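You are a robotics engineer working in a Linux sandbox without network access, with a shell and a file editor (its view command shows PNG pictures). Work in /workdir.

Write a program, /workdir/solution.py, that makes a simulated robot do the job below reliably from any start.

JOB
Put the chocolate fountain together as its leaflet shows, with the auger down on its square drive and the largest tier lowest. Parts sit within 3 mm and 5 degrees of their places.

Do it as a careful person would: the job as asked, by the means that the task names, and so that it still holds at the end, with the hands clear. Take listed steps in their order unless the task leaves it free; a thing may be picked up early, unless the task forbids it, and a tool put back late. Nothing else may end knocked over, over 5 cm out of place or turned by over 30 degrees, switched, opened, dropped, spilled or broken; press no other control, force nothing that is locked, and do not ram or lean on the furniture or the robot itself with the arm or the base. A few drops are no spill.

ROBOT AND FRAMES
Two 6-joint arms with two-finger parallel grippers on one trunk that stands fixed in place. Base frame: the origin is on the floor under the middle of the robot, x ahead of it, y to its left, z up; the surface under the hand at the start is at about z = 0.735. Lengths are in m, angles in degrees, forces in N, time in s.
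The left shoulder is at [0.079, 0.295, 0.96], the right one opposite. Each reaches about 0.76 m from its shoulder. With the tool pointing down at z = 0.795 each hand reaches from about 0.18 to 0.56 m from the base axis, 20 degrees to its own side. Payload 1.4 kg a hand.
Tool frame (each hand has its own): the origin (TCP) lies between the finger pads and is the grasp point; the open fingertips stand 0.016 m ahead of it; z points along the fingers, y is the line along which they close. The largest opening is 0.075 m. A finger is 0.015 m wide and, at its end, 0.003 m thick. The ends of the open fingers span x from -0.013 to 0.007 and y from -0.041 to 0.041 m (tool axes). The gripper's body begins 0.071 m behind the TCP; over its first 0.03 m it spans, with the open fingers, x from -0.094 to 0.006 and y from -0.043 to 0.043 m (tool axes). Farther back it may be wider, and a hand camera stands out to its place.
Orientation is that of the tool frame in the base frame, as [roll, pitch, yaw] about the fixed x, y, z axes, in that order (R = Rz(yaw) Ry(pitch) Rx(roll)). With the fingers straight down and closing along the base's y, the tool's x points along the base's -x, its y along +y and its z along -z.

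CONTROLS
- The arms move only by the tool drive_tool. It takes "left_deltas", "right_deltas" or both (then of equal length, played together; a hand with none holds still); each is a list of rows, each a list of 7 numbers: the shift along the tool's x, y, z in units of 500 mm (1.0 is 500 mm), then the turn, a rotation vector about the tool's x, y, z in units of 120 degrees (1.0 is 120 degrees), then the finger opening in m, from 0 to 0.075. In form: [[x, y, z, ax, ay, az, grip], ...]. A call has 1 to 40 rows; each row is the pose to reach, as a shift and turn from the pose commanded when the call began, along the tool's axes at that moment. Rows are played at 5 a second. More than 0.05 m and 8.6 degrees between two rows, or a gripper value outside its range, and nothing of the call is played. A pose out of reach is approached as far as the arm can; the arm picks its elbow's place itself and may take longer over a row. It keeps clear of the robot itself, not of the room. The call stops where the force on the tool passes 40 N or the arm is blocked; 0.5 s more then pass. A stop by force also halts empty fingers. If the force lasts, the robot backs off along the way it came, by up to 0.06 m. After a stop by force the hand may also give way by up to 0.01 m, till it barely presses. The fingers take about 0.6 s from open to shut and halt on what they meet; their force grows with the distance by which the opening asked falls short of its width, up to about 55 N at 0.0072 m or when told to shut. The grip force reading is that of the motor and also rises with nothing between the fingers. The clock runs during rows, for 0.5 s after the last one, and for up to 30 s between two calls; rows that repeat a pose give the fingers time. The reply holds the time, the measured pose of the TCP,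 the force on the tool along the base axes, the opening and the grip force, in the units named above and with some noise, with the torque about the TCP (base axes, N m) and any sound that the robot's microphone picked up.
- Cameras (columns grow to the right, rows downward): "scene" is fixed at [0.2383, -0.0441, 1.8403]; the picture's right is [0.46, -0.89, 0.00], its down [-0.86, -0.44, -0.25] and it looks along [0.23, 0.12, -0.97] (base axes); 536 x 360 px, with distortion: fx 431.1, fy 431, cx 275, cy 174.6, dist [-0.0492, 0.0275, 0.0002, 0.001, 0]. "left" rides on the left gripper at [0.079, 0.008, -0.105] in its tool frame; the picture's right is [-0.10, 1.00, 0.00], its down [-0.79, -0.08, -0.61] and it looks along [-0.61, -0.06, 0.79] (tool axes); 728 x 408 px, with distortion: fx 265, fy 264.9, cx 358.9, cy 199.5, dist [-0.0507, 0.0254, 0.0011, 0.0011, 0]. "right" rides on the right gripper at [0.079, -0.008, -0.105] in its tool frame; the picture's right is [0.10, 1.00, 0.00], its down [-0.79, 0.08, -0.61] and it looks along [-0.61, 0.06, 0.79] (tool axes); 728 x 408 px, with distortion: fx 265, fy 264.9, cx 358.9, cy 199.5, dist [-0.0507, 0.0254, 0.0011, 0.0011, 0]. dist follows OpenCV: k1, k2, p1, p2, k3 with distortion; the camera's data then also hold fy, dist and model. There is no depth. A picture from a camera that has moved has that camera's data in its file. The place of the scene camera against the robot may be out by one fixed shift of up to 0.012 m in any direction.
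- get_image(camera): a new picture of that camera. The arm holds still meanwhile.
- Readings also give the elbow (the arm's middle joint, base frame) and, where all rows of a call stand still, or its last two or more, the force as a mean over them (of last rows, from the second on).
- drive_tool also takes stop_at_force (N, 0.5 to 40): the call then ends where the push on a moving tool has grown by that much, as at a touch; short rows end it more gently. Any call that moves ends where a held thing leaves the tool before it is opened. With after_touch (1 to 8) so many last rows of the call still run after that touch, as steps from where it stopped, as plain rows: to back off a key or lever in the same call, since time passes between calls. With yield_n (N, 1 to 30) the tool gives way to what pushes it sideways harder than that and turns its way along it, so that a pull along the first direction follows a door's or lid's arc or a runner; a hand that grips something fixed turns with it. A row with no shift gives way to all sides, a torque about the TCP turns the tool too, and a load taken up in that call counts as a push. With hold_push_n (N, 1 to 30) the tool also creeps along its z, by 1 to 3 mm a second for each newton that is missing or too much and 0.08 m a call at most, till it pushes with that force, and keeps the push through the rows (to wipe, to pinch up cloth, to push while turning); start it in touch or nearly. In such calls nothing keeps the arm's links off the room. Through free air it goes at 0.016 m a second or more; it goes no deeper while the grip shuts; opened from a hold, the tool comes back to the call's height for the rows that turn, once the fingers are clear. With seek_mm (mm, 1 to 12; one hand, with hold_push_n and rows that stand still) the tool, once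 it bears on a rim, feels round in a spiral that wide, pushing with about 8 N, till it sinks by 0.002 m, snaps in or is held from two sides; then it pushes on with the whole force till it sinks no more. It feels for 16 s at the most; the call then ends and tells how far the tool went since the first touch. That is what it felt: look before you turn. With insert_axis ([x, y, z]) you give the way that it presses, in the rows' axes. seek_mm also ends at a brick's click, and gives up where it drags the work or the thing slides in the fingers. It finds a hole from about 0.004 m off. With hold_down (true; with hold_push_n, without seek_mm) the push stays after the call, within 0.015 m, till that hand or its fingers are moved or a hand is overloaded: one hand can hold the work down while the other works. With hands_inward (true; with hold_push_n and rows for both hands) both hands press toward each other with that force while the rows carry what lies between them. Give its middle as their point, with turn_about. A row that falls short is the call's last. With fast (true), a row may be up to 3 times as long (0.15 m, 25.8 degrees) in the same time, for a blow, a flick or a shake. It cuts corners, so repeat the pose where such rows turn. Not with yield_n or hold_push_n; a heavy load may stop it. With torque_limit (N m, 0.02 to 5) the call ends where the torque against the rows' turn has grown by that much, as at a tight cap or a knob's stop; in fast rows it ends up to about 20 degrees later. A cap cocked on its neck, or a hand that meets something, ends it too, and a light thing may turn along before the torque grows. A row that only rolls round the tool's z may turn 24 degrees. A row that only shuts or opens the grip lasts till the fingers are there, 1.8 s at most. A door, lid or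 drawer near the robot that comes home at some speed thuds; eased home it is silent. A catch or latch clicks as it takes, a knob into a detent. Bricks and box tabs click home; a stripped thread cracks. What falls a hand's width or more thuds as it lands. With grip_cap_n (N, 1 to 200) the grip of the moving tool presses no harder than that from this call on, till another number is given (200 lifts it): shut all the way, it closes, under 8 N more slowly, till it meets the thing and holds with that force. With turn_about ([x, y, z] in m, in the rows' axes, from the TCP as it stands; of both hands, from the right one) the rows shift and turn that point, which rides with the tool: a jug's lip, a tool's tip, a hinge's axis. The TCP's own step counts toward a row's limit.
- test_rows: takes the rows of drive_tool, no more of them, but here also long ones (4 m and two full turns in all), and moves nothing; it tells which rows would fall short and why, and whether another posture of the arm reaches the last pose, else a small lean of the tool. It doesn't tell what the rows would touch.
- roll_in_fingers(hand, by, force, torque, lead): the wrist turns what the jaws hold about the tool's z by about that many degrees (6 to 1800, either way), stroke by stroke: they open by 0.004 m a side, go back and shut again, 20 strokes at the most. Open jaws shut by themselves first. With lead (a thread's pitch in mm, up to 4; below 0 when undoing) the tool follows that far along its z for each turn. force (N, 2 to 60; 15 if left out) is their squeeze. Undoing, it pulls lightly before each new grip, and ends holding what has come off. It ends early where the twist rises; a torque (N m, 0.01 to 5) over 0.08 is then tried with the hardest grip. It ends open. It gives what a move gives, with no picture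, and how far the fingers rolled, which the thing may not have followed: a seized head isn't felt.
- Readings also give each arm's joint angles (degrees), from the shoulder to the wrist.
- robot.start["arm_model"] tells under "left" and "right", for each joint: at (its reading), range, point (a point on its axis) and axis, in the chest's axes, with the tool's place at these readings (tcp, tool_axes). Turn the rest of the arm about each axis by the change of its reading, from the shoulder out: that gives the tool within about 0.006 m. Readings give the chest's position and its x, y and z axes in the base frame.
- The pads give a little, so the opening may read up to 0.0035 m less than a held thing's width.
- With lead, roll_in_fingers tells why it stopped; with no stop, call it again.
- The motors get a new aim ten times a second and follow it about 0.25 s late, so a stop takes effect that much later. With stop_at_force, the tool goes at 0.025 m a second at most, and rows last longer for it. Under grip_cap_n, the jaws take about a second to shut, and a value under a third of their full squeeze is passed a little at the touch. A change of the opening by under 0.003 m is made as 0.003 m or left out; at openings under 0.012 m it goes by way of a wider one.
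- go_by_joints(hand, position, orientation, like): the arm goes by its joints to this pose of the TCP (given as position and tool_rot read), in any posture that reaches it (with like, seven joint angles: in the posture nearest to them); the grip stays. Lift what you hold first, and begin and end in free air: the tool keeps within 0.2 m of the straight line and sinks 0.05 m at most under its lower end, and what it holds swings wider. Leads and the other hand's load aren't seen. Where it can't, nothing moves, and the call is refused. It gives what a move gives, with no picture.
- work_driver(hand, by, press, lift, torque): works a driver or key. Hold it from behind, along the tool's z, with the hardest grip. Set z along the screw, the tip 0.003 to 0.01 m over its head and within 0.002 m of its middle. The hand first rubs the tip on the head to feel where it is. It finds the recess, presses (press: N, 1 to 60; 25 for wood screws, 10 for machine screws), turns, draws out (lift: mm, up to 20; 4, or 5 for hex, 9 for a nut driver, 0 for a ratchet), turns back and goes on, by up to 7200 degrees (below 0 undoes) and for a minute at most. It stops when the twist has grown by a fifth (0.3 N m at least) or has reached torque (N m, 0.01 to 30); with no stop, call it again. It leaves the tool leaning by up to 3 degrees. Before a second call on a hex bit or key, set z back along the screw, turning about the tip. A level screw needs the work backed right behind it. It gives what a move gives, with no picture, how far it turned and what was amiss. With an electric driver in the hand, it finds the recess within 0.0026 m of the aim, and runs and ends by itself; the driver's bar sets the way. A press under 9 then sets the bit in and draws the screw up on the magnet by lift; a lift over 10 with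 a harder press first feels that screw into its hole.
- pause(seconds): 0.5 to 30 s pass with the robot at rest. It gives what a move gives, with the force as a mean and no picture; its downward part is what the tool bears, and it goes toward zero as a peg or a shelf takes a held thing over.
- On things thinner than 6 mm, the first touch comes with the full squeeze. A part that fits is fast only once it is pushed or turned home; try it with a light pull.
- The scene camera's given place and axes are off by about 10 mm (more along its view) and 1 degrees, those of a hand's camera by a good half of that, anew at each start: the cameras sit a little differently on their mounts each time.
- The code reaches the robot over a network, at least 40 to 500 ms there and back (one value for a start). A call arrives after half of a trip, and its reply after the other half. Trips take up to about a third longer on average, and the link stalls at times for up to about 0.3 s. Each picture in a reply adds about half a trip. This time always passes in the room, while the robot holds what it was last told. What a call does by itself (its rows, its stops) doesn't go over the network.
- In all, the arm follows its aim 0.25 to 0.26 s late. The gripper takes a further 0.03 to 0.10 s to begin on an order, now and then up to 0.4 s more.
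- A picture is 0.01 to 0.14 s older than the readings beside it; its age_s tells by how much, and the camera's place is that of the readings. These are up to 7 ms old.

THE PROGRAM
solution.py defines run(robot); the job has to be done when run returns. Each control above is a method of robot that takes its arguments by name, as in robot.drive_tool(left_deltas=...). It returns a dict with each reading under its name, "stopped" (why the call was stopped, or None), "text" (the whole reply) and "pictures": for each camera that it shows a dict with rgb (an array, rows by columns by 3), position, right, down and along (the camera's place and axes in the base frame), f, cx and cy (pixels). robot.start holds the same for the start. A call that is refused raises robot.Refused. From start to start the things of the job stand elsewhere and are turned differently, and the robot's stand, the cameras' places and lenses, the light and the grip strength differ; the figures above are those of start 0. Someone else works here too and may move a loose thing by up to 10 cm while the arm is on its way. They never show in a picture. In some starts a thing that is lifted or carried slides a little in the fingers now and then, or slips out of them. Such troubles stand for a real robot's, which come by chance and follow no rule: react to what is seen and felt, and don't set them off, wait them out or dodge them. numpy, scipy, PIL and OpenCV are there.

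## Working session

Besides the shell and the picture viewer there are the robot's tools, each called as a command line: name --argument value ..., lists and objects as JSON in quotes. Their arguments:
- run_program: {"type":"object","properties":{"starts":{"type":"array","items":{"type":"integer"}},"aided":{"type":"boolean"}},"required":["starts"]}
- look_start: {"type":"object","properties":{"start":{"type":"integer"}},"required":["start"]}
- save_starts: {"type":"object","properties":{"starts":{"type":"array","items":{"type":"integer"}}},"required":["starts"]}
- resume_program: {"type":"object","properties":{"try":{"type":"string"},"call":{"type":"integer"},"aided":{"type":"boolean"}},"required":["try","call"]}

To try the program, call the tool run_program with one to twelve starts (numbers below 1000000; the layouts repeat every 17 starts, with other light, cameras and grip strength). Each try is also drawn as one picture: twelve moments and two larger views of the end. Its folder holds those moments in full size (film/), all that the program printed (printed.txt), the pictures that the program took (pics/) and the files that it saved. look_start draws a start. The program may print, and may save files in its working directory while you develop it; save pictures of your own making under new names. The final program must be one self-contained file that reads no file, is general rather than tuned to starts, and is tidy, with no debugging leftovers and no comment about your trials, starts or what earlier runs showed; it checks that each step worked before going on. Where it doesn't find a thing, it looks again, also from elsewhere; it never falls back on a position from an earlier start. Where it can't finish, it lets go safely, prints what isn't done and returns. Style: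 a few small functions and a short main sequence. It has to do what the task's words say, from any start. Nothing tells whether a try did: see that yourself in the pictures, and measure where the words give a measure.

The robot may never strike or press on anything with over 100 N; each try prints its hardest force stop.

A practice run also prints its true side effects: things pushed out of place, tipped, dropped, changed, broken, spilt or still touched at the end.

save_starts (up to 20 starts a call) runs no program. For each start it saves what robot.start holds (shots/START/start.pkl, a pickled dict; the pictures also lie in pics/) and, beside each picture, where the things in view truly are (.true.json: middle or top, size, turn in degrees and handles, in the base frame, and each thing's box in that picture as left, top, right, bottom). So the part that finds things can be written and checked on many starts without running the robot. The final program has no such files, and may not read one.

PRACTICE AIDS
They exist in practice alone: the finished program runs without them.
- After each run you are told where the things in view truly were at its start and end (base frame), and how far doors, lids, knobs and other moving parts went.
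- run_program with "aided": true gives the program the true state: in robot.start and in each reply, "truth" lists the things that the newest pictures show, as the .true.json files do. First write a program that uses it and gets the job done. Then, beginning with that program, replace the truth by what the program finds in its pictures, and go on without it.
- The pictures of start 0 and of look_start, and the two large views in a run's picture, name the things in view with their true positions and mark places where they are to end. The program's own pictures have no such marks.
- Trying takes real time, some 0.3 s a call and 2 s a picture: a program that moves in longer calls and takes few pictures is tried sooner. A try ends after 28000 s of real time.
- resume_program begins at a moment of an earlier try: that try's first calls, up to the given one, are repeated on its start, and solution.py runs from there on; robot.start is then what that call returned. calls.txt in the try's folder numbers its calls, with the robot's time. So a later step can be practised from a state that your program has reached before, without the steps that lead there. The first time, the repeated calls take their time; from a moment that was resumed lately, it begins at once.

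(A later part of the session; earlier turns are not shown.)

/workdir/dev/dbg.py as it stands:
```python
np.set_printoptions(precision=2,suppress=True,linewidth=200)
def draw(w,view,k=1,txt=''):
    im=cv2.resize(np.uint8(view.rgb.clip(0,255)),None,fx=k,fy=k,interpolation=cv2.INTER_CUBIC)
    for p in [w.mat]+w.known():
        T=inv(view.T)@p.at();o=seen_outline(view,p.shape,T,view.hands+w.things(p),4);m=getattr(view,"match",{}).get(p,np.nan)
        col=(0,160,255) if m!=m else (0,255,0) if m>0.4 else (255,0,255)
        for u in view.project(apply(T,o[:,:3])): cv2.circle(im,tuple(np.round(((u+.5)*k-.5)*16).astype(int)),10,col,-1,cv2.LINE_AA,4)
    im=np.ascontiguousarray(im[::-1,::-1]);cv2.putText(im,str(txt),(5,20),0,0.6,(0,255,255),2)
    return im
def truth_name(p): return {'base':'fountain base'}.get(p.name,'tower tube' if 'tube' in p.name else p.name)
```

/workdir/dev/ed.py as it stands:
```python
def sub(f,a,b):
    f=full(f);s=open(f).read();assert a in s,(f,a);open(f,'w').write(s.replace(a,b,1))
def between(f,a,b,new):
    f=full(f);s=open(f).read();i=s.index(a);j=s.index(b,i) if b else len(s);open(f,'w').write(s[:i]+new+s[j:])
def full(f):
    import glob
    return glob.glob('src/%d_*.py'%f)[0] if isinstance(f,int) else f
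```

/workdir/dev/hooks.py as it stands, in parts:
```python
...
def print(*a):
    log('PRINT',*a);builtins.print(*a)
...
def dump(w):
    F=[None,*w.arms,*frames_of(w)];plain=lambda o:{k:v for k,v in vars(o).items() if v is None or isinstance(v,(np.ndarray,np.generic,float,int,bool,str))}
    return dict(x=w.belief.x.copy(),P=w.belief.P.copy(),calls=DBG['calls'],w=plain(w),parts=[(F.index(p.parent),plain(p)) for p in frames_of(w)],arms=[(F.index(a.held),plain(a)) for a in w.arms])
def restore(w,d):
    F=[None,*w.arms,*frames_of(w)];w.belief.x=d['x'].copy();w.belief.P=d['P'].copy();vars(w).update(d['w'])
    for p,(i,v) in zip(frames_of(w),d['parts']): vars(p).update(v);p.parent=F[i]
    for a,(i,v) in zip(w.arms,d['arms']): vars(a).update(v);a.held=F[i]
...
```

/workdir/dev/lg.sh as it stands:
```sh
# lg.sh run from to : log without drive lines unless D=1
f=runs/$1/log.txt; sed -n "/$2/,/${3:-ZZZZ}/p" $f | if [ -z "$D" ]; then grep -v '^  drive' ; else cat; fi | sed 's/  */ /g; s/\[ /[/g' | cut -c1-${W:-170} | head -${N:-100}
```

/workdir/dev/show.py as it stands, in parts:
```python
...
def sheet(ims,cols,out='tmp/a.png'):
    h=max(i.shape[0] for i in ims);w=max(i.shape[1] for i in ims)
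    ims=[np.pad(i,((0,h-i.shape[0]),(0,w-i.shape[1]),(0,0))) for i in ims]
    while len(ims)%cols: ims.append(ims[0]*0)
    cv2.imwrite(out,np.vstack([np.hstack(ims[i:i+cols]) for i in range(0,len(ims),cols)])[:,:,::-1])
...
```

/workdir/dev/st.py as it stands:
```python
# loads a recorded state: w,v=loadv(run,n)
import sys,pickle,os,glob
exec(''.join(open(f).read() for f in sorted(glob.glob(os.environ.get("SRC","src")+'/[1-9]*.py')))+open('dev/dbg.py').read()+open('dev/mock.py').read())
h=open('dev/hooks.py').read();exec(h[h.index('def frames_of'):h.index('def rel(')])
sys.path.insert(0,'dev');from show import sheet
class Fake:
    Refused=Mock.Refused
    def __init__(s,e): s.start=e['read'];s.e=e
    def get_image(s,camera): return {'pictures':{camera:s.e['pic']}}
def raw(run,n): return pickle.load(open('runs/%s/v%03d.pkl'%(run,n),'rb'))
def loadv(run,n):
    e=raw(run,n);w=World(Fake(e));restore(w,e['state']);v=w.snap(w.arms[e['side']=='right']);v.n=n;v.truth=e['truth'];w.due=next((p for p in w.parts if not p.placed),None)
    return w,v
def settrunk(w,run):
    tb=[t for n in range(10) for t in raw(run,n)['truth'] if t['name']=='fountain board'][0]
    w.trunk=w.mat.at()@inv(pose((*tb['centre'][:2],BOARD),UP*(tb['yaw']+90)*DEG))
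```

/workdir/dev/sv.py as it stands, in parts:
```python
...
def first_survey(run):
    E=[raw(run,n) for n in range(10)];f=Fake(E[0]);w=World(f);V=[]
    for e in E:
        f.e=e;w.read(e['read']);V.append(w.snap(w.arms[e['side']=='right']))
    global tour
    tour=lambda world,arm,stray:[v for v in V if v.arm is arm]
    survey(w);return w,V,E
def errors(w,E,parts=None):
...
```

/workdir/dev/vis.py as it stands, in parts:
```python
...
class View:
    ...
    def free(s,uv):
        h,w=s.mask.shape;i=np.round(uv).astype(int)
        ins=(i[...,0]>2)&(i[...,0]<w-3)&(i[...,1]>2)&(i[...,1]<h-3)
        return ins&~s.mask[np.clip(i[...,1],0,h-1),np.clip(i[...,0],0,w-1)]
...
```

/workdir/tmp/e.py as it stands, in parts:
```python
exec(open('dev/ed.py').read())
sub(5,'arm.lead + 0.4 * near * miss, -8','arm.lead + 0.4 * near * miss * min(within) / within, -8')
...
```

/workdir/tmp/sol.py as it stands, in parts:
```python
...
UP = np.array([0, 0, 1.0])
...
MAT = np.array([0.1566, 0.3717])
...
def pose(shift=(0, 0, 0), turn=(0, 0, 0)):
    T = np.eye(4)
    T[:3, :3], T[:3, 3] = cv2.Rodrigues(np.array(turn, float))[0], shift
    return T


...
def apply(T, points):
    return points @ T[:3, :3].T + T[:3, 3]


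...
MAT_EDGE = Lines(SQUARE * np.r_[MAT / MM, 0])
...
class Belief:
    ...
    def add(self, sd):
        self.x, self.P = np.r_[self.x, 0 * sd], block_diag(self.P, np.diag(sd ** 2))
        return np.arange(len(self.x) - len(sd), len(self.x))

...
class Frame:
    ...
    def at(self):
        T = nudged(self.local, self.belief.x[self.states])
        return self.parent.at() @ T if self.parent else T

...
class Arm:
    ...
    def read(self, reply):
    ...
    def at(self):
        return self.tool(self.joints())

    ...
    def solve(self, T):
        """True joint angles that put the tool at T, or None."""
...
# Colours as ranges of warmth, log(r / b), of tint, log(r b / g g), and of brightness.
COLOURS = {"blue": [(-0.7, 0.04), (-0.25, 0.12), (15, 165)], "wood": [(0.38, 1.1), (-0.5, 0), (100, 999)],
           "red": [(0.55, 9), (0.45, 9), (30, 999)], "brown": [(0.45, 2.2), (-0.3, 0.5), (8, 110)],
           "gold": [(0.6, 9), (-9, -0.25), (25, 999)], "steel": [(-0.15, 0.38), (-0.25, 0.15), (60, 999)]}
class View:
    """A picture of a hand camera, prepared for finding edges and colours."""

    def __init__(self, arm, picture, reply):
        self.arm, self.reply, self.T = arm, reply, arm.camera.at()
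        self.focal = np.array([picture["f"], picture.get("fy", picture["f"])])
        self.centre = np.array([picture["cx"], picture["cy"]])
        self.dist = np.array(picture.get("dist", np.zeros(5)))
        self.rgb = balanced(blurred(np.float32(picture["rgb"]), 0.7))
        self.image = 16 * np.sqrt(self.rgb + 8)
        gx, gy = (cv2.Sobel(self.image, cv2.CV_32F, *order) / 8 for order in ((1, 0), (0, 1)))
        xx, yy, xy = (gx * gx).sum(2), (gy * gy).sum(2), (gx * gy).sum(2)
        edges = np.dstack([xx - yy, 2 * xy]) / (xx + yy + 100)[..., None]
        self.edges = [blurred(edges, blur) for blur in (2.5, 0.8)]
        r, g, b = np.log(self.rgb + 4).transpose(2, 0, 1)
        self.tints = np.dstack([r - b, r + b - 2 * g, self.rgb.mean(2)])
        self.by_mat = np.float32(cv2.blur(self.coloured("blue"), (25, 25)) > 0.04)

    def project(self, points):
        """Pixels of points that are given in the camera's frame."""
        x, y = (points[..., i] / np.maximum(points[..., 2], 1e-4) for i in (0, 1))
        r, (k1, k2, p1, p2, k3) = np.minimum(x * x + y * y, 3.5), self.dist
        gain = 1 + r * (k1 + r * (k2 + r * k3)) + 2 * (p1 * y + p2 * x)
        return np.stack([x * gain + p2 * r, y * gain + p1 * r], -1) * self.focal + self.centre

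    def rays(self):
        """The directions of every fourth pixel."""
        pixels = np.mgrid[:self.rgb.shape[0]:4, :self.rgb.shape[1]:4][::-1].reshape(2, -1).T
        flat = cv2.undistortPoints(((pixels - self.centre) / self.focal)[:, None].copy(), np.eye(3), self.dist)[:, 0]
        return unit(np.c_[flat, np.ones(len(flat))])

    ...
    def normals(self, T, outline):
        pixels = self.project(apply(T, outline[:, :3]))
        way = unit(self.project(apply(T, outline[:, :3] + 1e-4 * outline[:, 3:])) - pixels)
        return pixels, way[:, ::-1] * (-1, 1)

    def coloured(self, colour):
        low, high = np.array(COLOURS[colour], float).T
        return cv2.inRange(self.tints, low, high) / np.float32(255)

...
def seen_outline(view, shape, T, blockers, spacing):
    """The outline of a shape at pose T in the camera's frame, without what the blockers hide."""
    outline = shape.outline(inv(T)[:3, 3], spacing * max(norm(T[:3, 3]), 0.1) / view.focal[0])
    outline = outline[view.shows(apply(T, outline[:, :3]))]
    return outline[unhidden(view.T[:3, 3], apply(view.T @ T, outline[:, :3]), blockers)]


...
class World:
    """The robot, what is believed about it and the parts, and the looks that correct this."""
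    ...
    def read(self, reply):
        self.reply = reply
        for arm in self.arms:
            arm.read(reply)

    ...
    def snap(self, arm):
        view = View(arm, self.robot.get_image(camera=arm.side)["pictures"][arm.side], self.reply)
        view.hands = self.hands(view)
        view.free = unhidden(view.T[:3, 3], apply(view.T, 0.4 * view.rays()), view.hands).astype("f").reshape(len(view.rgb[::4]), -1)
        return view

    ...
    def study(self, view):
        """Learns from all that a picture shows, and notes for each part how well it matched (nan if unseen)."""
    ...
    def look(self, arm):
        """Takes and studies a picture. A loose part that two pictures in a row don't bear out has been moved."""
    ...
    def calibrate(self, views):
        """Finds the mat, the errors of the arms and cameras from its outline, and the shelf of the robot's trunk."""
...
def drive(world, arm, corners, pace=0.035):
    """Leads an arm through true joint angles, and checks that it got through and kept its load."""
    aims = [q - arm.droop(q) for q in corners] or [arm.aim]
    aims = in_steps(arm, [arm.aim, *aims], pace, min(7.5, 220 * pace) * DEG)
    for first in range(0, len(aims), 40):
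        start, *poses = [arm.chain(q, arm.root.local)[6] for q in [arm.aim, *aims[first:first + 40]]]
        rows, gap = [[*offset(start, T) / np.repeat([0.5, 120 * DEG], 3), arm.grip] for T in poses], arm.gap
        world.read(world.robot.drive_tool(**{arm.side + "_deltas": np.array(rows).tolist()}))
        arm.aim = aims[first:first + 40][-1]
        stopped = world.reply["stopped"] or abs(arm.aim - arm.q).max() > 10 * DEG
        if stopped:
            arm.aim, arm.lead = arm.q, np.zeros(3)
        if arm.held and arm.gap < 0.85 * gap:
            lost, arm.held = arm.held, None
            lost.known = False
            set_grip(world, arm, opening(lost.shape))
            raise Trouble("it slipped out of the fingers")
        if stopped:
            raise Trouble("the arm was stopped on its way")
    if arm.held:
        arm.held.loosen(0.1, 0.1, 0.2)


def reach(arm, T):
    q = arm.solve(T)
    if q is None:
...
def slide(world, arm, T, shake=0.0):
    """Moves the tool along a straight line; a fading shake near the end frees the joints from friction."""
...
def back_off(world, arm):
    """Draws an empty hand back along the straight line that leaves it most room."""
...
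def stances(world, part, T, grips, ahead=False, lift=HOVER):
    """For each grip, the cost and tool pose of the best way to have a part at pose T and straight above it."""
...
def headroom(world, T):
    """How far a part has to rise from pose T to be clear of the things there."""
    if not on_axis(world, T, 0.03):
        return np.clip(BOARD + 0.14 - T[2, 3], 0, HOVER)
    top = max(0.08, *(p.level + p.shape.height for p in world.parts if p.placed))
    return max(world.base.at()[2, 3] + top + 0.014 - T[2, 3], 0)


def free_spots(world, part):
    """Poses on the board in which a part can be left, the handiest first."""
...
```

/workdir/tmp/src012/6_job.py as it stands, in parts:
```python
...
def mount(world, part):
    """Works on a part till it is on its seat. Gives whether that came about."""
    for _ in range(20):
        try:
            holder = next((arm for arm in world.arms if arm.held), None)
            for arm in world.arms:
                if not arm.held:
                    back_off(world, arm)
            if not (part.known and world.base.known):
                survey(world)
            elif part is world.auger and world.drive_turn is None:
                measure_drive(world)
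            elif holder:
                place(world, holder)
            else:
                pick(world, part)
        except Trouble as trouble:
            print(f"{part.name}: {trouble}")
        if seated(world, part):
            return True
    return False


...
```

View /workdir/tmp/a.png

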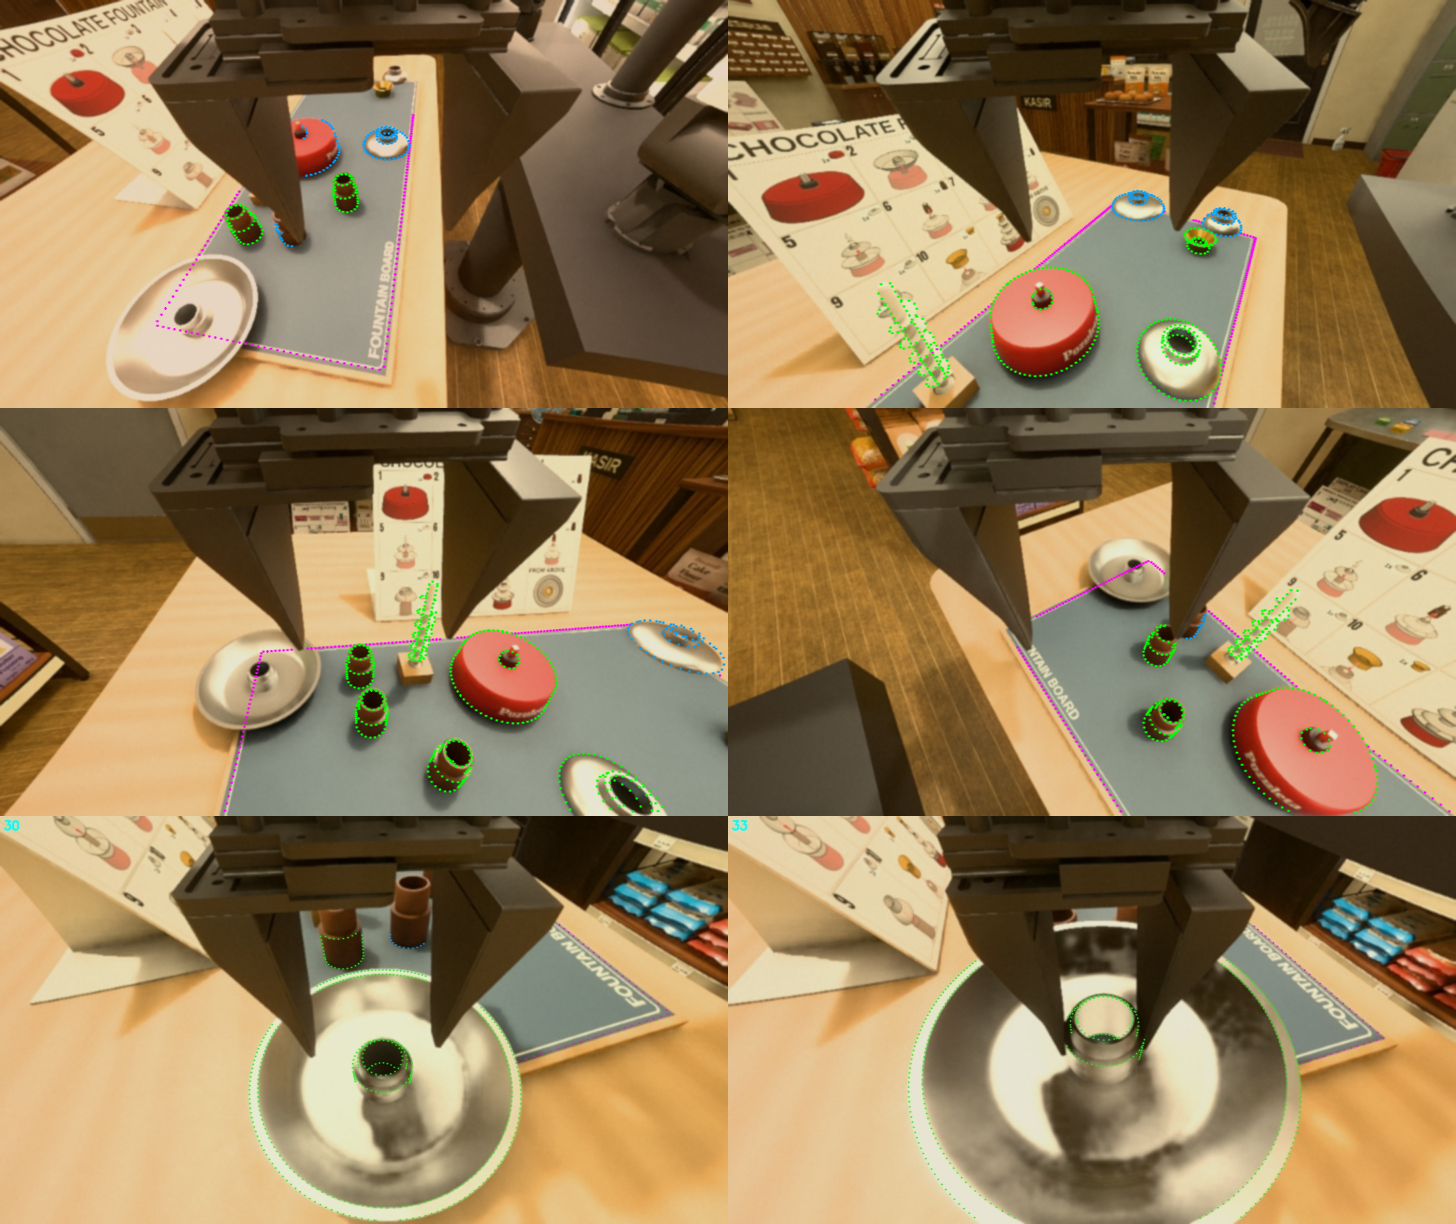

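```bash
cd /workdir && export OMP_NUM_THREADS=1 OPENBLAS_NUM_THREADS=1 && ls shots | tr '\n' ' '; cat > dev/col.py <<'E'
# colour statistics of mat / table per camera over first surveys
exec(open('dev/st.py').read())
seen=set();out=[]
for d in sorted(glob.glob('runs/01[3-9]*')+glob.glob('runs/02*')):
    run=d[5:];s=run.split('start')[1]
    if s in seen or not os.path.exists(d+'/v010.pkl'): continue
    seen.add(s);e=raw(run,10);f=Fake(e);w=World(f)
    try: restore(w,e['state'])
    except Exception as x: continue
    R=[]
    for n in range(10):
        e=raw(run,n);f.e=e;w.read(e['read']);v=w.snap(w.arms[e['side']=='right'])
        T=inv(w.mat.at())@v.T;r=(v.rays()@T[:3,:3].T).reshape(*v.free.shape,3);m=T[:2,3]+r[...,:2]*T[2,3]/np.maximum(-r[...,2:],1e-3)
        on=(abs(m)<MAT-0.02).all(2)&(v.free>0);tb=(abs(m[...,1])>MAT[1]+0.03)&(abs(m[...,1])<MAT[1]+0.12)&(abs(m[...,0])<0.15)&(v.free>0)|(m[...,0]>0.17)&(m[...,0]<0.19)&(abs(m[...,1])<.4)&(v.free>0)
        rawim=e['pic']['rgb'][::4,::4]
        R.append(np.r_[np.median(v.tints[::4,::4][on],0),v.coloured('blue')[::4,::4][on].mean(),np.median(rawim[on],0),np.median(rawim[tb],0),np.median(v.rgb[::4,::4][tb],0),v.coloured('wood')[::4,::4][tb].mean()])
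    out.append((int(s),np.array(R)))
pickle.dump(out,open('tmp/col.pkl','wb'))
rows=[(s,'lr'[k],R[5*k:5*k+5]) for s,R in out for k in (0,1)]
rows.sort(key=lambda r:np.median(r[2][:,0]))
for s,c,R in rows[:5]+rows[len(rows)//2:len(rows)//2+2]+rows[-14:]:
    m=np.nanmedian(R,0);print(s,c,'warm',R[:,0].round(2),'tint %.2f br %.0f'%(m[1],m[2]),'blue',R[:,3].round(1),'raw mat',m[4:7].round(),'tab',m[7:10].round(),'bal',m[10:13].round(),'wood %.1f'%m[13])
A=np.vstack([R for s,R in out]);print(len(out),np.nanpercentile(A[:,:4],[0,1,5,50,95,99,100],0).round(2))
E
python3 dev/col.py 2>&1 | grep -v Warn
```

```text
0 1 10 11 12 13 14 15 16 2 3 4 5 6 7 8 9 51 r warm [-0.32 -0.28 -0.27 -0.24 -0.26] tint -0.08 br 102 blue [0.8 0.8 0.7 0.9 0.8] raw mat [ 89.  98. 102.] tab [228. 176. 121.] bal [234. 192. 137.] wood 0.9
44 r warm [-0.29 -0.28 -0.26 -0.24 -0.27] tint -0.06 br 102 blue [0.7 0.7 0.7 0.7 0.8] raw mat [ 91. 101. 108.] tab [248. 194. 132.] bal [233. 192. 137.] wood 1.0
109 r warm [-0.31 -0.31  0.2  -0.25 -0.26] tint -0.06 br 106 blue [0.6 0.6 0.3 0.7 0.7] raw mat [88. 92. 95.] tab [230. 183. 119.] bal [234. 193. 135.] wood 1.0
69 r warm [-0.28 -0.25 -0.24 -0.21 -0.25] tint -0.08 br 100 blue [0.7 0.7 0.6 0.8 0.8] raw mat [ 90.  98. 109.] tab [243. 192. 138.] bal [230. 188. 133.] wood 0.9
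51 l warm [-0.18 -0.2  -0.26 -0.24 -0.25] tint -0.06 br 112 blue [0.7 0.6 0.7 0.7 0.8] raw mat [104. 119. 124.] tab [236. 190. 129.] bal [230. 187. 130.] wood 0.8
83 l warm [-0.13 -0.12 -0.17 -0.18 -0.13] tint -0.08 br 117 blue [0.8 0.7 0.6 0.8 0.7] raw mat [118. 131. 142.] tab [253. 206. 151.] bal [231. 189. 130.] wood 0.9
55 r warm [-0.14 -0.25  0.22 -0.1  -0.13] tint -0.12 br 104 blue [0.6 0.7 0.4 0.7 0.7] raw mat [ 90. 100. 106.] tab [215. 177. 137.] bal [232. 190. 134.] wood 1.0
80 l warm [-0.03  0.05  0.21 -0.1  -0.17] tint -0.08 br 119 blue [0.6 0.5 0.4 0.8 0.7] raw mat [117. 119. 117.] tab [245. 183. 120.] bal [232. 188. 128.] wood 0.9
60 l warm [-0.02 -0.02  0.09 -0.05 -0.1 ] tint -0.13 br 119 blue [0.6 0.7 0.4 0.8 0.7] raw mat [120. 127. 118.] tab [233. 184. 128.] bal [222. 178. 119.] wood 0.8
37 l warm [-0.02  0.02  0.26 -0.11 -0.04] tint -0.11 br 124 blue [0.6 0.5 0.4 0.8 0.7] raw mat [131. 131. 133.] tab [246. 197. 145.] bal [230. 188. 132.] wood 0.8
85 r warm [-0.08  0.01 -0.01  0.01 -0.03] tint -0.18 br 115 blue [0.8 0.7 0.7 0.8 0.7] raw mat [114. 122. 118.] tab [236. 188. 138.] bal [232. 188. 130.] wood 0.9
102 r warm [-0.06 -0.04 -0.01 -0.01 -0.  ] tint -0.18 br 130 blue [0.8 0.8 0.7 0.8 0.7] raw mat [125. 147. 150.] tab [238. 209. 164.] bal [232. 192. 138.] wood 1.0
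41 l warm [ 0.04 -0.01  0.22 -0.2  -0.19] tint -0.08 br 117 blue [0.5 0.5 0.2 0.6 0.7] raw mat [110. 120. 125.] tab [246. 191. 132.] bal [231. 190. 132.] wood 1.0
101 l warm [ 0.05  0.04 -0.   -0.02 -0.02] tint -0.16 br 127 blue [0.1 0.5 0.6 0.8 0.7] raw mat [126. 130. 124.] tab [228. 179. 131.] bal [230. 188. 130.] wood 0.9
85 l warm [ 0.11  0.06  0.01  0.   -0.  ] tint -0.11 br 135 blue [0.  0.4 0.7 0.6 0.7] raw mat [152. 163. 159.] tab [254. 217. 156.] bal [231. 190. 133.] wood 0.8
59 r warm [-0.06  0.02 -0.    0.04  0.01] tint -0.05 br 121 blue [0.7 0.6 0.7 0.3 0.7] raw mat [132. 142. 143.] tab [255. 222. 162.] bal [231. 193. 136.] wood 1.0
90 l warm [ 0.03 -0.01  0.05  0.03 -0.08] tint -0.11 br 127 blue [0.5 0.5 0.3 0.4 0.6] raw mat [130. 136. 131.] tab [240. 190. 135.] bal [231. 190. 135.] wood 1.0
60 r warm [-0.09  0.06  0.2   0.03 -0.1 ] tint -0.13 br 114 blue [0.6 0.4 0.4 0.5 0.7] raw mat [108. 110. 106.] tab [230. 177. 121.] bal [235. 190. 130.] wood 1.0
75 l warm [ 0.1   0.06  0.26 -0.12 -0.14] tint -0.12 br 118 blue [0.4 0.5 0.2 0.6 0.7] raw mat [113. 125. 130.] tab [235. 196. 144.] bal [233. 192. 135.] wood 1.0
105 l warm [ 0.06  0.08  0.41 -0.07 -0.15] tint -0.05 br 121 blue [0.2 0.4 0.2 0.8 0.8] raw mat [129. 126. 123.] tab [253. 205. 140.] bal [230. 183. 123.] wood 0.8
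102 l warm [0.16 0.09 0.06 0.07 0.08] tint -0.14 br 142 blue [0.  0.1 0.1 0.2 0. ] raw mat [159. 164. 162.] tab [255. 211. 162.] bal [231. 192. 135.] wood 0.9
45 [[ -0.34  -0.21  91.6    0.  ]
 [ -0.31  -0.18  92.74   0.1 ]
 [ -0.26  -0.15  99.74   0.35]
 [ -0.14  -0.09 114.14   0.66]
 [  0.11  -0.03 130.12   0.81]
 [  0.24   0.01 142.2    0.85]
 [  0.41   0.08 152.81   0.9 ]]
```

```bash
cd /workdir && export OMP_NUM_THREADS=1 OPENBLAS_NUM_THREADS=1 && python3 - <<'E'
exec(open('dev/ed.py').read())
sub(3,'''COLOURS = {"blue": [(-0.7, 0.04), (-0.25, 0.12), (15, 165)], "wood"''','''COLOURS = {"blue": [(-0.7, 0.22), (-0.28, 0.03), (80, 175)], "wood"''')
sub(3,'''        self.tints = np.dstack([r - b, r + b - 2 * g, self.rgb.mean(2)])
''','''        self.tints, self.colours = np.dstack([r - b, r + b - 2 * g, self.rgb.mean(2)]), dict(COLOURS)
        warmth, _, light = np.percentile(np.vstack([self.tints[self.coloured("blue") > 0], np.zeros(3)]), 40, 0)
        self.colours["blue"] = [(-0.7, max(warmth + 0.15, 0.04)), (-0.28, 0.12), (15, max(1.3 * light, 165))]
''')
sub(3,'np.array(COLOURS[colour], float)','np.array(self.colours[colour], float)')
sub(3,'''    """A picture of a hand camera, prepared for finding edges and colours."""''','''    """A picture of a hand camera, prepared for finding edges and colours; its blue is that of the mat in it."""''')
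sub(6,'''    if arm.held:
        slide(world, arm, pose(UP * headroom(world, arm.held.at())) @ arm.at(), shake=0.8)
        world.look(arm)
    else:
        back_off(world, arm)
''','''    if not arm.held:
        return back_off(world, arm)
    for rise in np.linspace(headroom(world, arm.held.at()), 0, 8):
        if arm.solve(pose(UP * rise + arm.lead) @ arm.at()) is not None:
            slide(world, arm, pose(UP * rise) @ arm.at(), shake=0.8)
            break
    world.look(arm)
''')
E
sed -i 's/rows\[:5\]+rows\[len(rows)\/\/2:len(rows)\/\/2+2\]+rows\[-14:\]/rows[-6:]/' dev/col.py; python3 dev/col.py 2>&1 | grep -v Warn | cut -c1-110
cat > tmp/t.py <<'E'
exec(open('dev/tb.py').read().split("if __name__=='__main__':")[0])
run='019_start102'
w,v=loadv(run,33);w.study(v);p=w.basin;a=w.arms[0]
for k in range(3):
    S=free_spots(w,p);print(len(S),[len(stances(w,p,s,{(a,0):inv(p.at())@a.at()})) for s in S],(inv(p.at())@a.at())[:3,3])
w,V,E=first_survey(run);print(errors(w,E));print([round(100*v.match[w.mat]) for v in V if v.match[w.mat]>=0])
E
python3 tmp/t.py
```

```text
59 r warm [-0.06  0.02 -0.    0.04  0.01] tint -0.05 br 121 blue [0.7 0.7 0.7 0.8 0.7] raw mat [132. 142. 143.
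90 l warm [ 0.03 -0.01  0.05  0.03 -0.08] tint -0.11 br 127 blue [0.5 0.6 0.4 0.4 0.6] raw mat [130. 136. 131.
60 r warm [-0.09  0.06  0.2   0.03 -0.1 ] tint -0.13 br 114 blue [0.6 0.5 0.4 0.6 0.7] raw mat [108. 110. 106.
75 l warm [ 0.1   0.06  0.26 -0.12 -0.14] tint -0.12 br 118 blue [0.5 0.5 0.2 0.6 0.7] raw mat [113. 125. 130.
105 l warm [ 0.06  0.08  0.41 -0.07 -0.15] tint -0.05 br 121 blue [0.6 0.5 0.4 0.8 0.8] raw mat [129. 126. 123
102 l warm [0.16 0.09 0.06 0.07 0.08] tint -0.14 br 142 blue [0.7 0.6 0.7 0.6 0.8] raw mat [159. 164. 162.] ta
45 [[ -0.34  -0.21  91.6    0.23]
 [ -0.31  -0.18  92.74   0.32]
 [ -0.26  -0.15  99.74   0.41]
 [ -0.14  -0.09 114.14   0.67]
 [  0.11  -0.03 130.12   0.81]
 [  0.24   0.01 142.2    0.87]
 [  0.41   0.08 152.81   0.9 ]]
2 [1, 1] [ 0.   -0.    0.02]
2 [0, 1] [ 0.   -0.    0.02]
0 [] [ 0.   -0.    0.02]
['base MISSING', 'basin MISSING', 'auger MISSING', 'lower tube d67 t0/0', 'middle tube d66 t0/0', 'medium tier d69 t0/0', 'upper tube d65 t0/0']
[13, 51, 18, 33, 32, 82, 69, 58, 85, 70]
```

```bash
cd /workdir && D=1 N=16 W=190 bash dev/lg.sh 019_start104 'PICK upper' 'SURVEY'; echo; N=60 W=150 bash dev/lg.sh 019_start105 'SET_DOWN' 'MEASURE' | tail -12;  echo; N=100 W=150 bash dev/lg.sh 019_start105 'PICK lower' 'PICK large' | sed -E 's/ (base|basi|auge|larg|midd|medi|uppe|smal|crow):[0-9]+//g'
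```

```text
PICK upper tube c282 rt1595
PLAN upper tube c282 rt1598
 = plan ('left', 'tilts', [0, 0], 'q', [array([57., 19., 125., 36., 89., 56.]), array([-3., 37., 97., 47., 90., -84.])], 'cost inf', 'STAGE [[0. 0. 1. ]\n [0.45 0.37 0.75]]')
 drive r t658/1611 [301 -440 1058] e [0.5 0. -2.1] L [0. 0. 0.] F [0 0 0] g65.3/0 
 drive l t661/1613 [182 55 865] e [-0.3 0.3 1.1] L [0. 0. 0.] F [0 0 0] g55.9/0 
 look 93 l c285 base:100 basi:83 smal:84 mat:99 d [0.3 0.2 0.1]
 TRUTH tower tube (0.231, -0.035, 0.777) 0 0
 drive l t664/1621 [183 53 818] e [0.5 -0.8 2.1] L [0. 0. 0.] F [0 1 1] g55.9/0 
 look 94 l c287 base:100 smal:98 mat:99 d [-0.1 0.1 -0.3]
 drive l t667/1625 [183 54 805] e [0.7 -0.7 1.4] L [0. 0. 0.] F [0 0 0] g55.9/0 
 drive l t669/1627 [182 53 805] e L [0. 0. 0.] F [0 -1 0] g0.0/44 
 drive l t670/1628 [182 54 805] e L [0. 0. 0.] F [-1 1 0] g55.4/0 
PRINT upper tube: the fingers missed it
 drive l t673/1631 [220 32 872] e [-0.6 0.3 0.1] L [0. 0. 0.] F [-1 1 1] g55.4/0 
SURVEY c291 rt1631
PICK upper tube c312 rt1693

 = set_down auger@[0. -0.1 -0.3] t[0.1 0.1] y0
PICK lower tube c148 rt704
PLAN lower tube c148 rt706
 = plan ('left', 'tilts', [60, 60], 'q', [array([7., 19., 147., -13., 34., -58.]), array([38., 9., 143., -31., 79., -6.])], 'cost 2.6', '')
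 look 54 l c151 base:84 basi:81 auge:68 lowe:77 midd:83 medi:81 mat:8 d [-0.9 -1. -0. ]
 look 55 l c153 base:79 basi:80 auge:69 lowe:82 midd:82 medi:83 mat:5 d [-0.2 -1.2 0.2]
 look 56 l c156 base:70 basi:94 auge:77 lowe:89 midd:78 medi:94 mat:0 d [0. -0.2 0. ] lower tube@[-35.2 120. -72.1] t[-0.2 0.7] dh[-0.1 -0. 0.1 -0.7 -
 look 57 l c158 base:85 basi:77 auge:70 lowe:82 midd:83 medi:82 mat:2 d [-0.3 0.5 -0.7] lower tube@[-37.5 121.1 -15.5] t[0.3 0.5] dh[0.2 0.1 -0.1 0.1 
CARRY left c158 rt740
PLAN lower tube c158 rt740
 = plan ('left', 'tilts', [60, 60], 'q', [array([7., 5., 144., 4., 34., -57.]), array([38., 9., 143., -31., 79., -6.])], 'cost 1.3', '')
SET_DOWN left c159 rt751

PICK lower tube c148 rt704
PLAN lower tube c148 rt706
 = plan ('left', 'tilts', [60, 60], 'q', [array([7., 19., 147., -13., 34., -58.]), array([38., 9., 143., -31., 79., -6.])], 'cost 2.6', '')
 look 54 l c151 lowe:77 mat:8 d [-0.9 -1. -0. ]
 look 55 l c153 lowe:82 mat:5 d [-0.2 -1.2 0.2]
 look 56 l c156 lowe:89 mat:0 d [0. -0.2 0. ] lower tube@[-35.2 120. -72.1] t[-0.2 0.7] dh[-0.1 -0. 0.1 -0.7 -
 look 57 l c158 lowe:82 mat:2 d [-0.3 0.5 -0.7] lower tube@[-37.5 121.1 -15.5] t[0.3 0.5] dh[0.2 0.1 -0.1 0.1 
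CARRY left c158 rt740
PLAN lower tube c158 rt740
 = plan ('left', 'tilts', [60, 60], 'q', [array([7., 5., 144., 4., 34., -57.]), array([38., 9., 143., -31., 79., -6.])], 'cost 1.3', '')
SET_DOWN left c159 rt751
 look 58 l c161 lowe:59 d [0.4 0.3 0.1] lower tube@[3.5 2.2 175. ] t[-0.4 -0.5] dh[0.1 -0.3 -0.1 -0.2 -0.1]
 look 59 r c162 lowe:60 mat:93 d [0.1 -0.2 -0.5] lower tube@[3.5 2.2 175.7] t[-0.7 -0.4] dh[0. -0.1 0.1 -0.2 -0.1]
DESCEND left c162 rt764
 look 60 l c171 lowe:63 mat:72 d [-0.5 -0.2 -0.5] lower tube@[-0.2 1.1 134.5] t[-0.4 0.3] dh[0.1 -0.3 -0.2 -0.3 -0.1]
 look 61 r c172 lowe:41 mat:78 d [-0. -0. -0.1] lower tube@[0. 0.8 134.7] t[-0.4 0.5] dh[0. -0.3 0. -0.2 0.1]
DESCEND left c172 rt803
 TRUTH auger (0.386, 0.025, 0.895) 1 -89.0
 look 62 l c178 lowe:65 mat:84 d [0.7 0.7 0. ] lower tube@[4.2 -1.1 129.8] t[-1.6 1. ] dh[0.1 -0.3 -0.1 -0.3 -0.1]
 look 63 r c179 lowe:44 mat:99 d [-0.1 -0. -0.1] lower tube@[4.4 -1.3 129.9] t[-1.6 1.2] dh[0. -0.2 0. -0.1 0. ]
DESCEND left c179 rt842
 look 64 l c185 lowe:67 mat:83 d [-0.3 -0.4 0.2] lower tube@[2.9 -2. 129.6] t[-1.1 0.8] dh[-0.1 -0.1 -0. -0. 0.1]
 look 65 r c186 lowe:43 mat:99 d [-0. -0.1 -0.1] lower tube@[3. -2.1 129.6] t[-1.1 0.9] dh[0. -0.1 0. -0.1 0. ]
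DESCEND left c186 rt880
 look 66 l c193 lowe:66 mat:81 d [0.7 0.8 -0. ] lower tube@[4.6 -2.2 129.5] t[-1.9 1.1] dh[0.1 -0.1 -0. -0.1 -0.1]
 look 67 r c194 lowe:41 mat:99 d [-0. -0. -0.1] lower tube@[4.7 -2.4 129.6] t[-2. 1.2] dh[0. -0.2 0. -0.1 0. ]
DESCEND left c194 rt930
 TRUTH auger (0.389, 0.021, 0.895) 4 -90.0
 look 68 l c201 lowe:64 mat:83 d [0.1 -0.1 0.3] lower tube@[7.4 -6.9 112.3] t[-2.1 1.8] dh[-0.1 -0.1 0. -0.1 0.1]
 look 69 r c202 lowe:52 mat:99 d [0. -0.1 -0.1] lower tube@[7.4 -6.9 112.7] t[-2.1 1.9] dh[-0. -0.1 0.1 -0.1 0.1]
DESCEND left c202 rt973
 TRUTH auger (0.385, 0.025, 0.895) 0 -90.0
 look 70 l c214 lowe:83 mat:0 d [-0.6 0.2 -0.7] lower tube@[-1.2 -0.4 16.9] t[-0.4 0.2] dh[0. -0.7 0.4 -0.7 -0
 look 71 r c215 lowe:69 mat:99 d [0. -0. -0.1] lower tube@[-0.7 -1. 16.9] t[-0.7 0.5] dh[0.1 -0.6 -0. -0.3 -0. ]
DESCEND left c215 rt1062
 look 72 l c222 lowe:77 mat:0 d [-0.3 -0.4 0.2] lower tube@[-0.8 0.6 1.4] t[-0.2 -0.1] dh[0.1 -0.1 0.1 -0.1 -0.3]
 look 73 r c223 lowe:87 mat:93 d [0. -0.1 -0.1] lower tube@[-0.5 0.2 1.4] t[-0.4 0. ] dh[0.1 -0.4 -0. -0.2 -0. ]
 TRUTH tower tube (0.385, 0.024, 0.849) 0 0
 look 74 l c225 lowe:85 mat:0 d [0.1 0.2 -0. ]
 look 75 l c227 lowe:86 mat:10 d [-0.6 -0.3 -0.4]
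 look 76 r c228 lowe:86 mat:99 d [-0.1 0.1 -0. ]
 = set_down lower tube@[0.3 -0.7 0.2] t[-0.2 0.2]
PICK large tier c228 rt1124
```

```bash
cd /workdir && export OMP_NUM_THREADS=1 OPENBLAS_NUM_THREADS=1 && cat > tmp/t.py <<'E'
exec(open('dev/tb.py').read().split("if __name__=='__main__':")[0])
run=sys.argv[1];ims=[]
_m=World.measure
def m(self,view,frame,shape,*a,**k):
    if shape is MAT_EDGE and len(ims)<9:
        ims.append(draw(self,view));r=_m(self,view,frame,shape,*a,**k);ims.append(draw(self,view,1,'%.2f'%r));ims.append(np.uint8(np.dstack([view.coloured('blue'),view.by_mat,view.by_mat])*255)[::-1,::-1].copy());return r
    if len(ims)>=9: sheet([cv2.resize(i,None,fx=.68,fy=.68,interpolation=cv2.INTER_AREA) for i in ims],3);sys.exit()
    return _m(self,view,frame,shape,*a,**k)
World.measure=m
first_survey(run)
E
python3 tmp/t.py 019_start102
```

```text
(no output)
```

View /workdir/tmp/a.png

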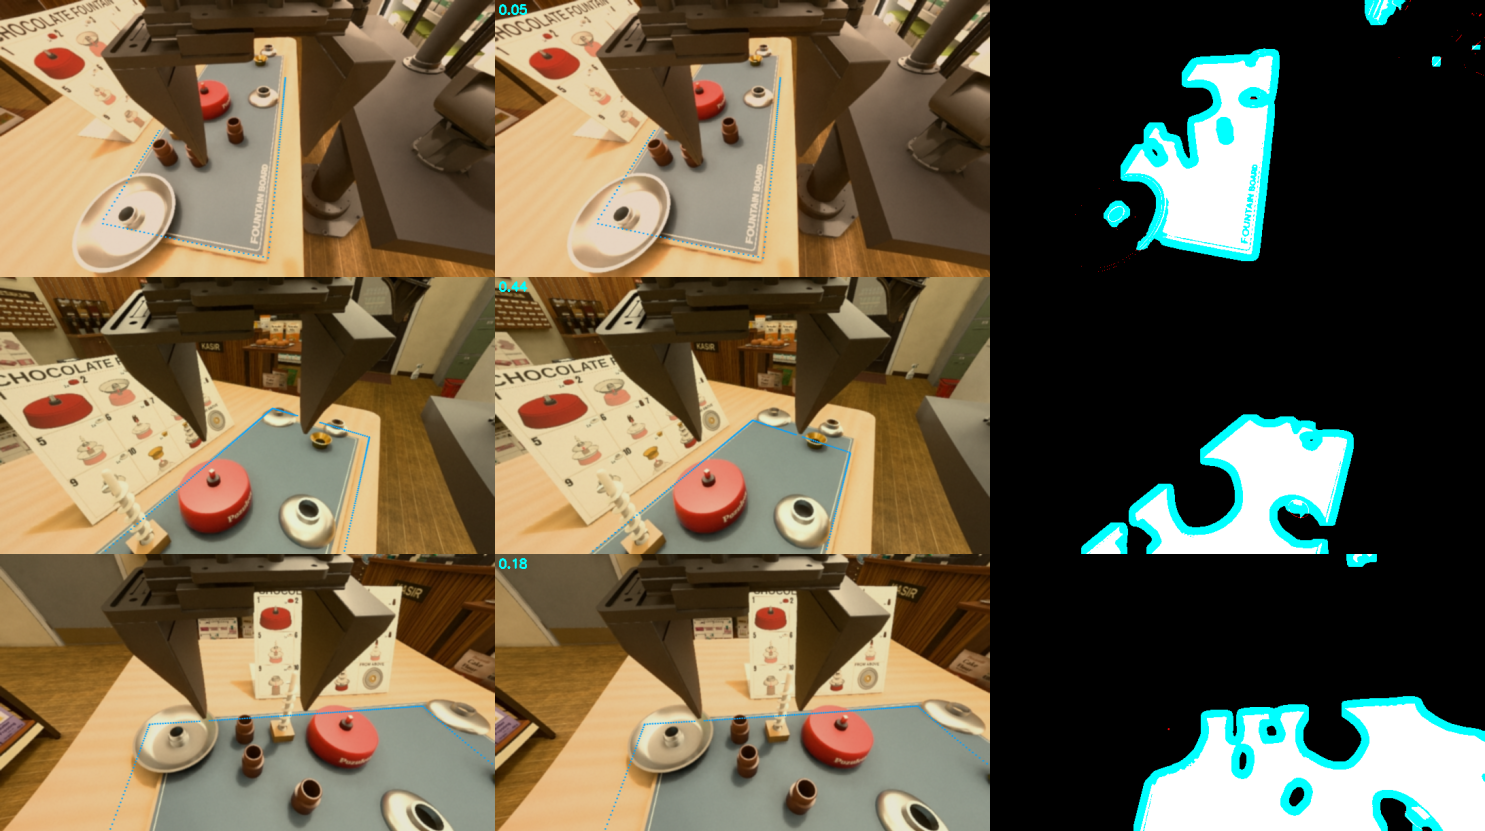

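```bash
cd /workdir && export OMP_NUM_THREADS=1 OPENBLAS_NUM_THREADS=1 && cat > dev/cal.py <<'E'
# first calibration on all recorded starts: mat shares of the first pass, each view alone, and at the end. cal.py k n
exec(open('dev/st.py').read())
seen={}
for d in sorted(glob.glob('runs/01[3-9]*')+glob.glob('runs/02*')):
    if os.path.exists(d+'/v010.pkl'): seen.setdefault(d.split('start')[1],d[5:])
def first_views(run):
    E=[raw(run,n) for n in range(10)];f=Fake(E[0]);w=World(f);V=[]
    for e in E:
        f.e=e;w.read(e['read']);V.append(w.snap(w.arms[e['side']=='right']))
    return w,V,E
_r=World.review
def review(self,views,*a):
    if not L:
        x,P=self.belief.x.copy(),self.belief.P.copy()
        for v in views: self.study(v);A.append((v.match[self.mat],inv(v.T)@self.mat.at()));self.belief.x,self.belief.P=x.copy(),P.copy()
    _r(self,views,*a);L.append([round(100*v.match[self.mat]) for v in views])
World.review=review
tot=np.zeros(3)
for s,run in list(seen.items())[int(sys.argv[1])::int(sys.argv[2])]:
    L=[];A=[];w,V,E=first_views(run);w.calibrate(V);o=''
    for v,(sh,T) in zip(V,A):
        G=inv(v.T)@w.mat.at();ol=seen_outline(v,MAT_EDGE,G,v.hands,4);px,n=v.normals(G,ol);e=np.percentile(abs(((v.project(apply(T,ol[:,:3]))-px)*n).sum(1)),95)
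        o+='-' if not sh>0.35 else '+' if e<2 else 'X'
    tot+=[o.count(c) for c in '+-X']
    if o.count('+')<9 or 'X' in o or min(L[-1])<40: print(s,o,L[0],L[-1],flush=True)
print(tot)
E
cat > dev/par.sh <<'E'
export OMP_NUM_THREADS=1 OPENBLAS_NUM_THREADS=1
(python3 $1 0 2 > tmp/o1.txt 2>&1 & python3 $1 1 2 > tmp/o2.txt 2>&1; wait); cat tmp/o1.txt tmp/o2.txt | tr -d "',"
E
time timeout 570 bash dev/par.sh dev/cal.py
```

```text
39 +++-+++X++ [77 73 48 51 60 77 60 57 78 67] [77 73 48 51 60 77 60 57 78 67]
41 ++++++X++X [96 83 84 71 73 92 82 99 87 57] [96 83 84 71 72 92 82 99 87 57]
48 ++X+X+++++ [66 87 58 58 53 85 81 82 73 54] [66 87 58 58 53 85 81 82 73 55]
51 ++X+++X+++ [71 68 51 66 72 65 73 57 78 70] [71 67 51 66 72 65 73 57 79 70]
55 X++++++++X [53 87 74 55 80 93 69 100 90 73] [70 87 76 63 80 93 69 100 89 73]
60 ++X++++++- [73 81 50 49 45 95 72 92 92 69] [73 81 50 49 44 95 72 92 93 69]
63 X+X+++X++X [57 82 65 60 70 84 83 76 80 73] [56 81 65 59 70 84 83 76 81 73]
66 XXXXX++X++ [48 55 47 59 45 71 60 54 77 81] [47 55 47 60 45 70 61 54 77 81]
68 ++X+++++++ [72 66 51 65 71 64 76 55 71 68] [71 66 51 65 71 65 76 54 71 68]
70 ++++++X++X [94 86 88 81 80 90 77 88 84 65] [94 86 88 81 80 90 76 88 84 65]
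75 ++++++X++- [87 81 76 67 67 93 81 100 90 59] [87 81 76 67 67 93 82 100 90 59]
80 ++X++++++X [60 81 58 58 71 81 82 74 80 70] [59 81 58 58 71 82 81 74 80 70]
85 +X-+++++++ [52 45 28 55 57 67 72 51 64 60] [51 46 28 55 57 67 72 51 63 60]
87 ++++++-++X [93 81 83 79 72 88 68 88 84 66] [94 81 83 79 72 88 69 87 83 65]
91 XXX++++X++ [89 82 77 76 78 89 81 67 92 79] [90 83 77 76 78 89 81 67 93 79]
96 ++++++X+++ [73 78 71 75 78 82 82 92 81 74] [73 78 74 74 78 82 82 91 80 74]
Traceback (most recent call last):
  File "/workdir/dev/cal.py" line 20 in <module>
    L=[];A=[];wVE=first_views(run);w.calibrate(V);o=
                                     ~~~~~~~~~~~^^^
  File "<string>" line 731 in calibrate
  File "/workdir/dev/cal.py" line 16 in review
    _r(selfviews*a);L.append([round(100*v.match[self.mat]) for v in views])
                                ~~~~~^^^^^^^^^^^^^^^^^^^^^^^
ValueError: cannot convert float NaN to integer
37 ++X+++++++ [75 85 60 65 49 94 91 82 82 52] [75 84 61 65 49 94 91 83 83 52]
40 X+X+++++++ [88 80 67 74 75 87 78 55 91 80] [88 81 69 74 75 87 78 55 91 79]
50 +X+++++X++ [90 60 45 60 65 89 70 63 84 78] [90 60 46 59 66 89 71 63 84 78]
52 ++X+++++++ [60 83 61 70 77 80 85 74 89 77] [60 83 61 70 77 80 85 73 88 77]
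59 ++++X-++++ [67 75 48 69 80 70 55 47 61 50] [68 75 48 69 80 71 55 47 61 52]
62 +++++++++X [73 80 73 74 76 73 70 70 54 68] [72 80 73 74 76 72 70 71 54 68]
64 ++++++X+++ [60 78 64 68 78 69 81 74 71 75] [60 79 64 68 79 68 81 75 71 75]
Traceback (most recent call last):
  File "/workdir/dev/cal.py" line 20 in <module>
    L=[];A=[];wVE=first_views(run);w.calibrate(V);o=
                                     ~~~~~~~~~~~^^^
  File "<string>" line 731 in calibrate
  File "/workdir/dev/cal.py" line 16 in review
    _r(selfviews*a);L.append([round(100*v.match[self.mat]) for v in views])
                                ~~~~~^^^^^^^^^^^^^^^^^^^^^^^
ValueError: cannot convert float NaN to integer
real	1m6.451s
user	1m39.254s
sys	0m0.742s
```

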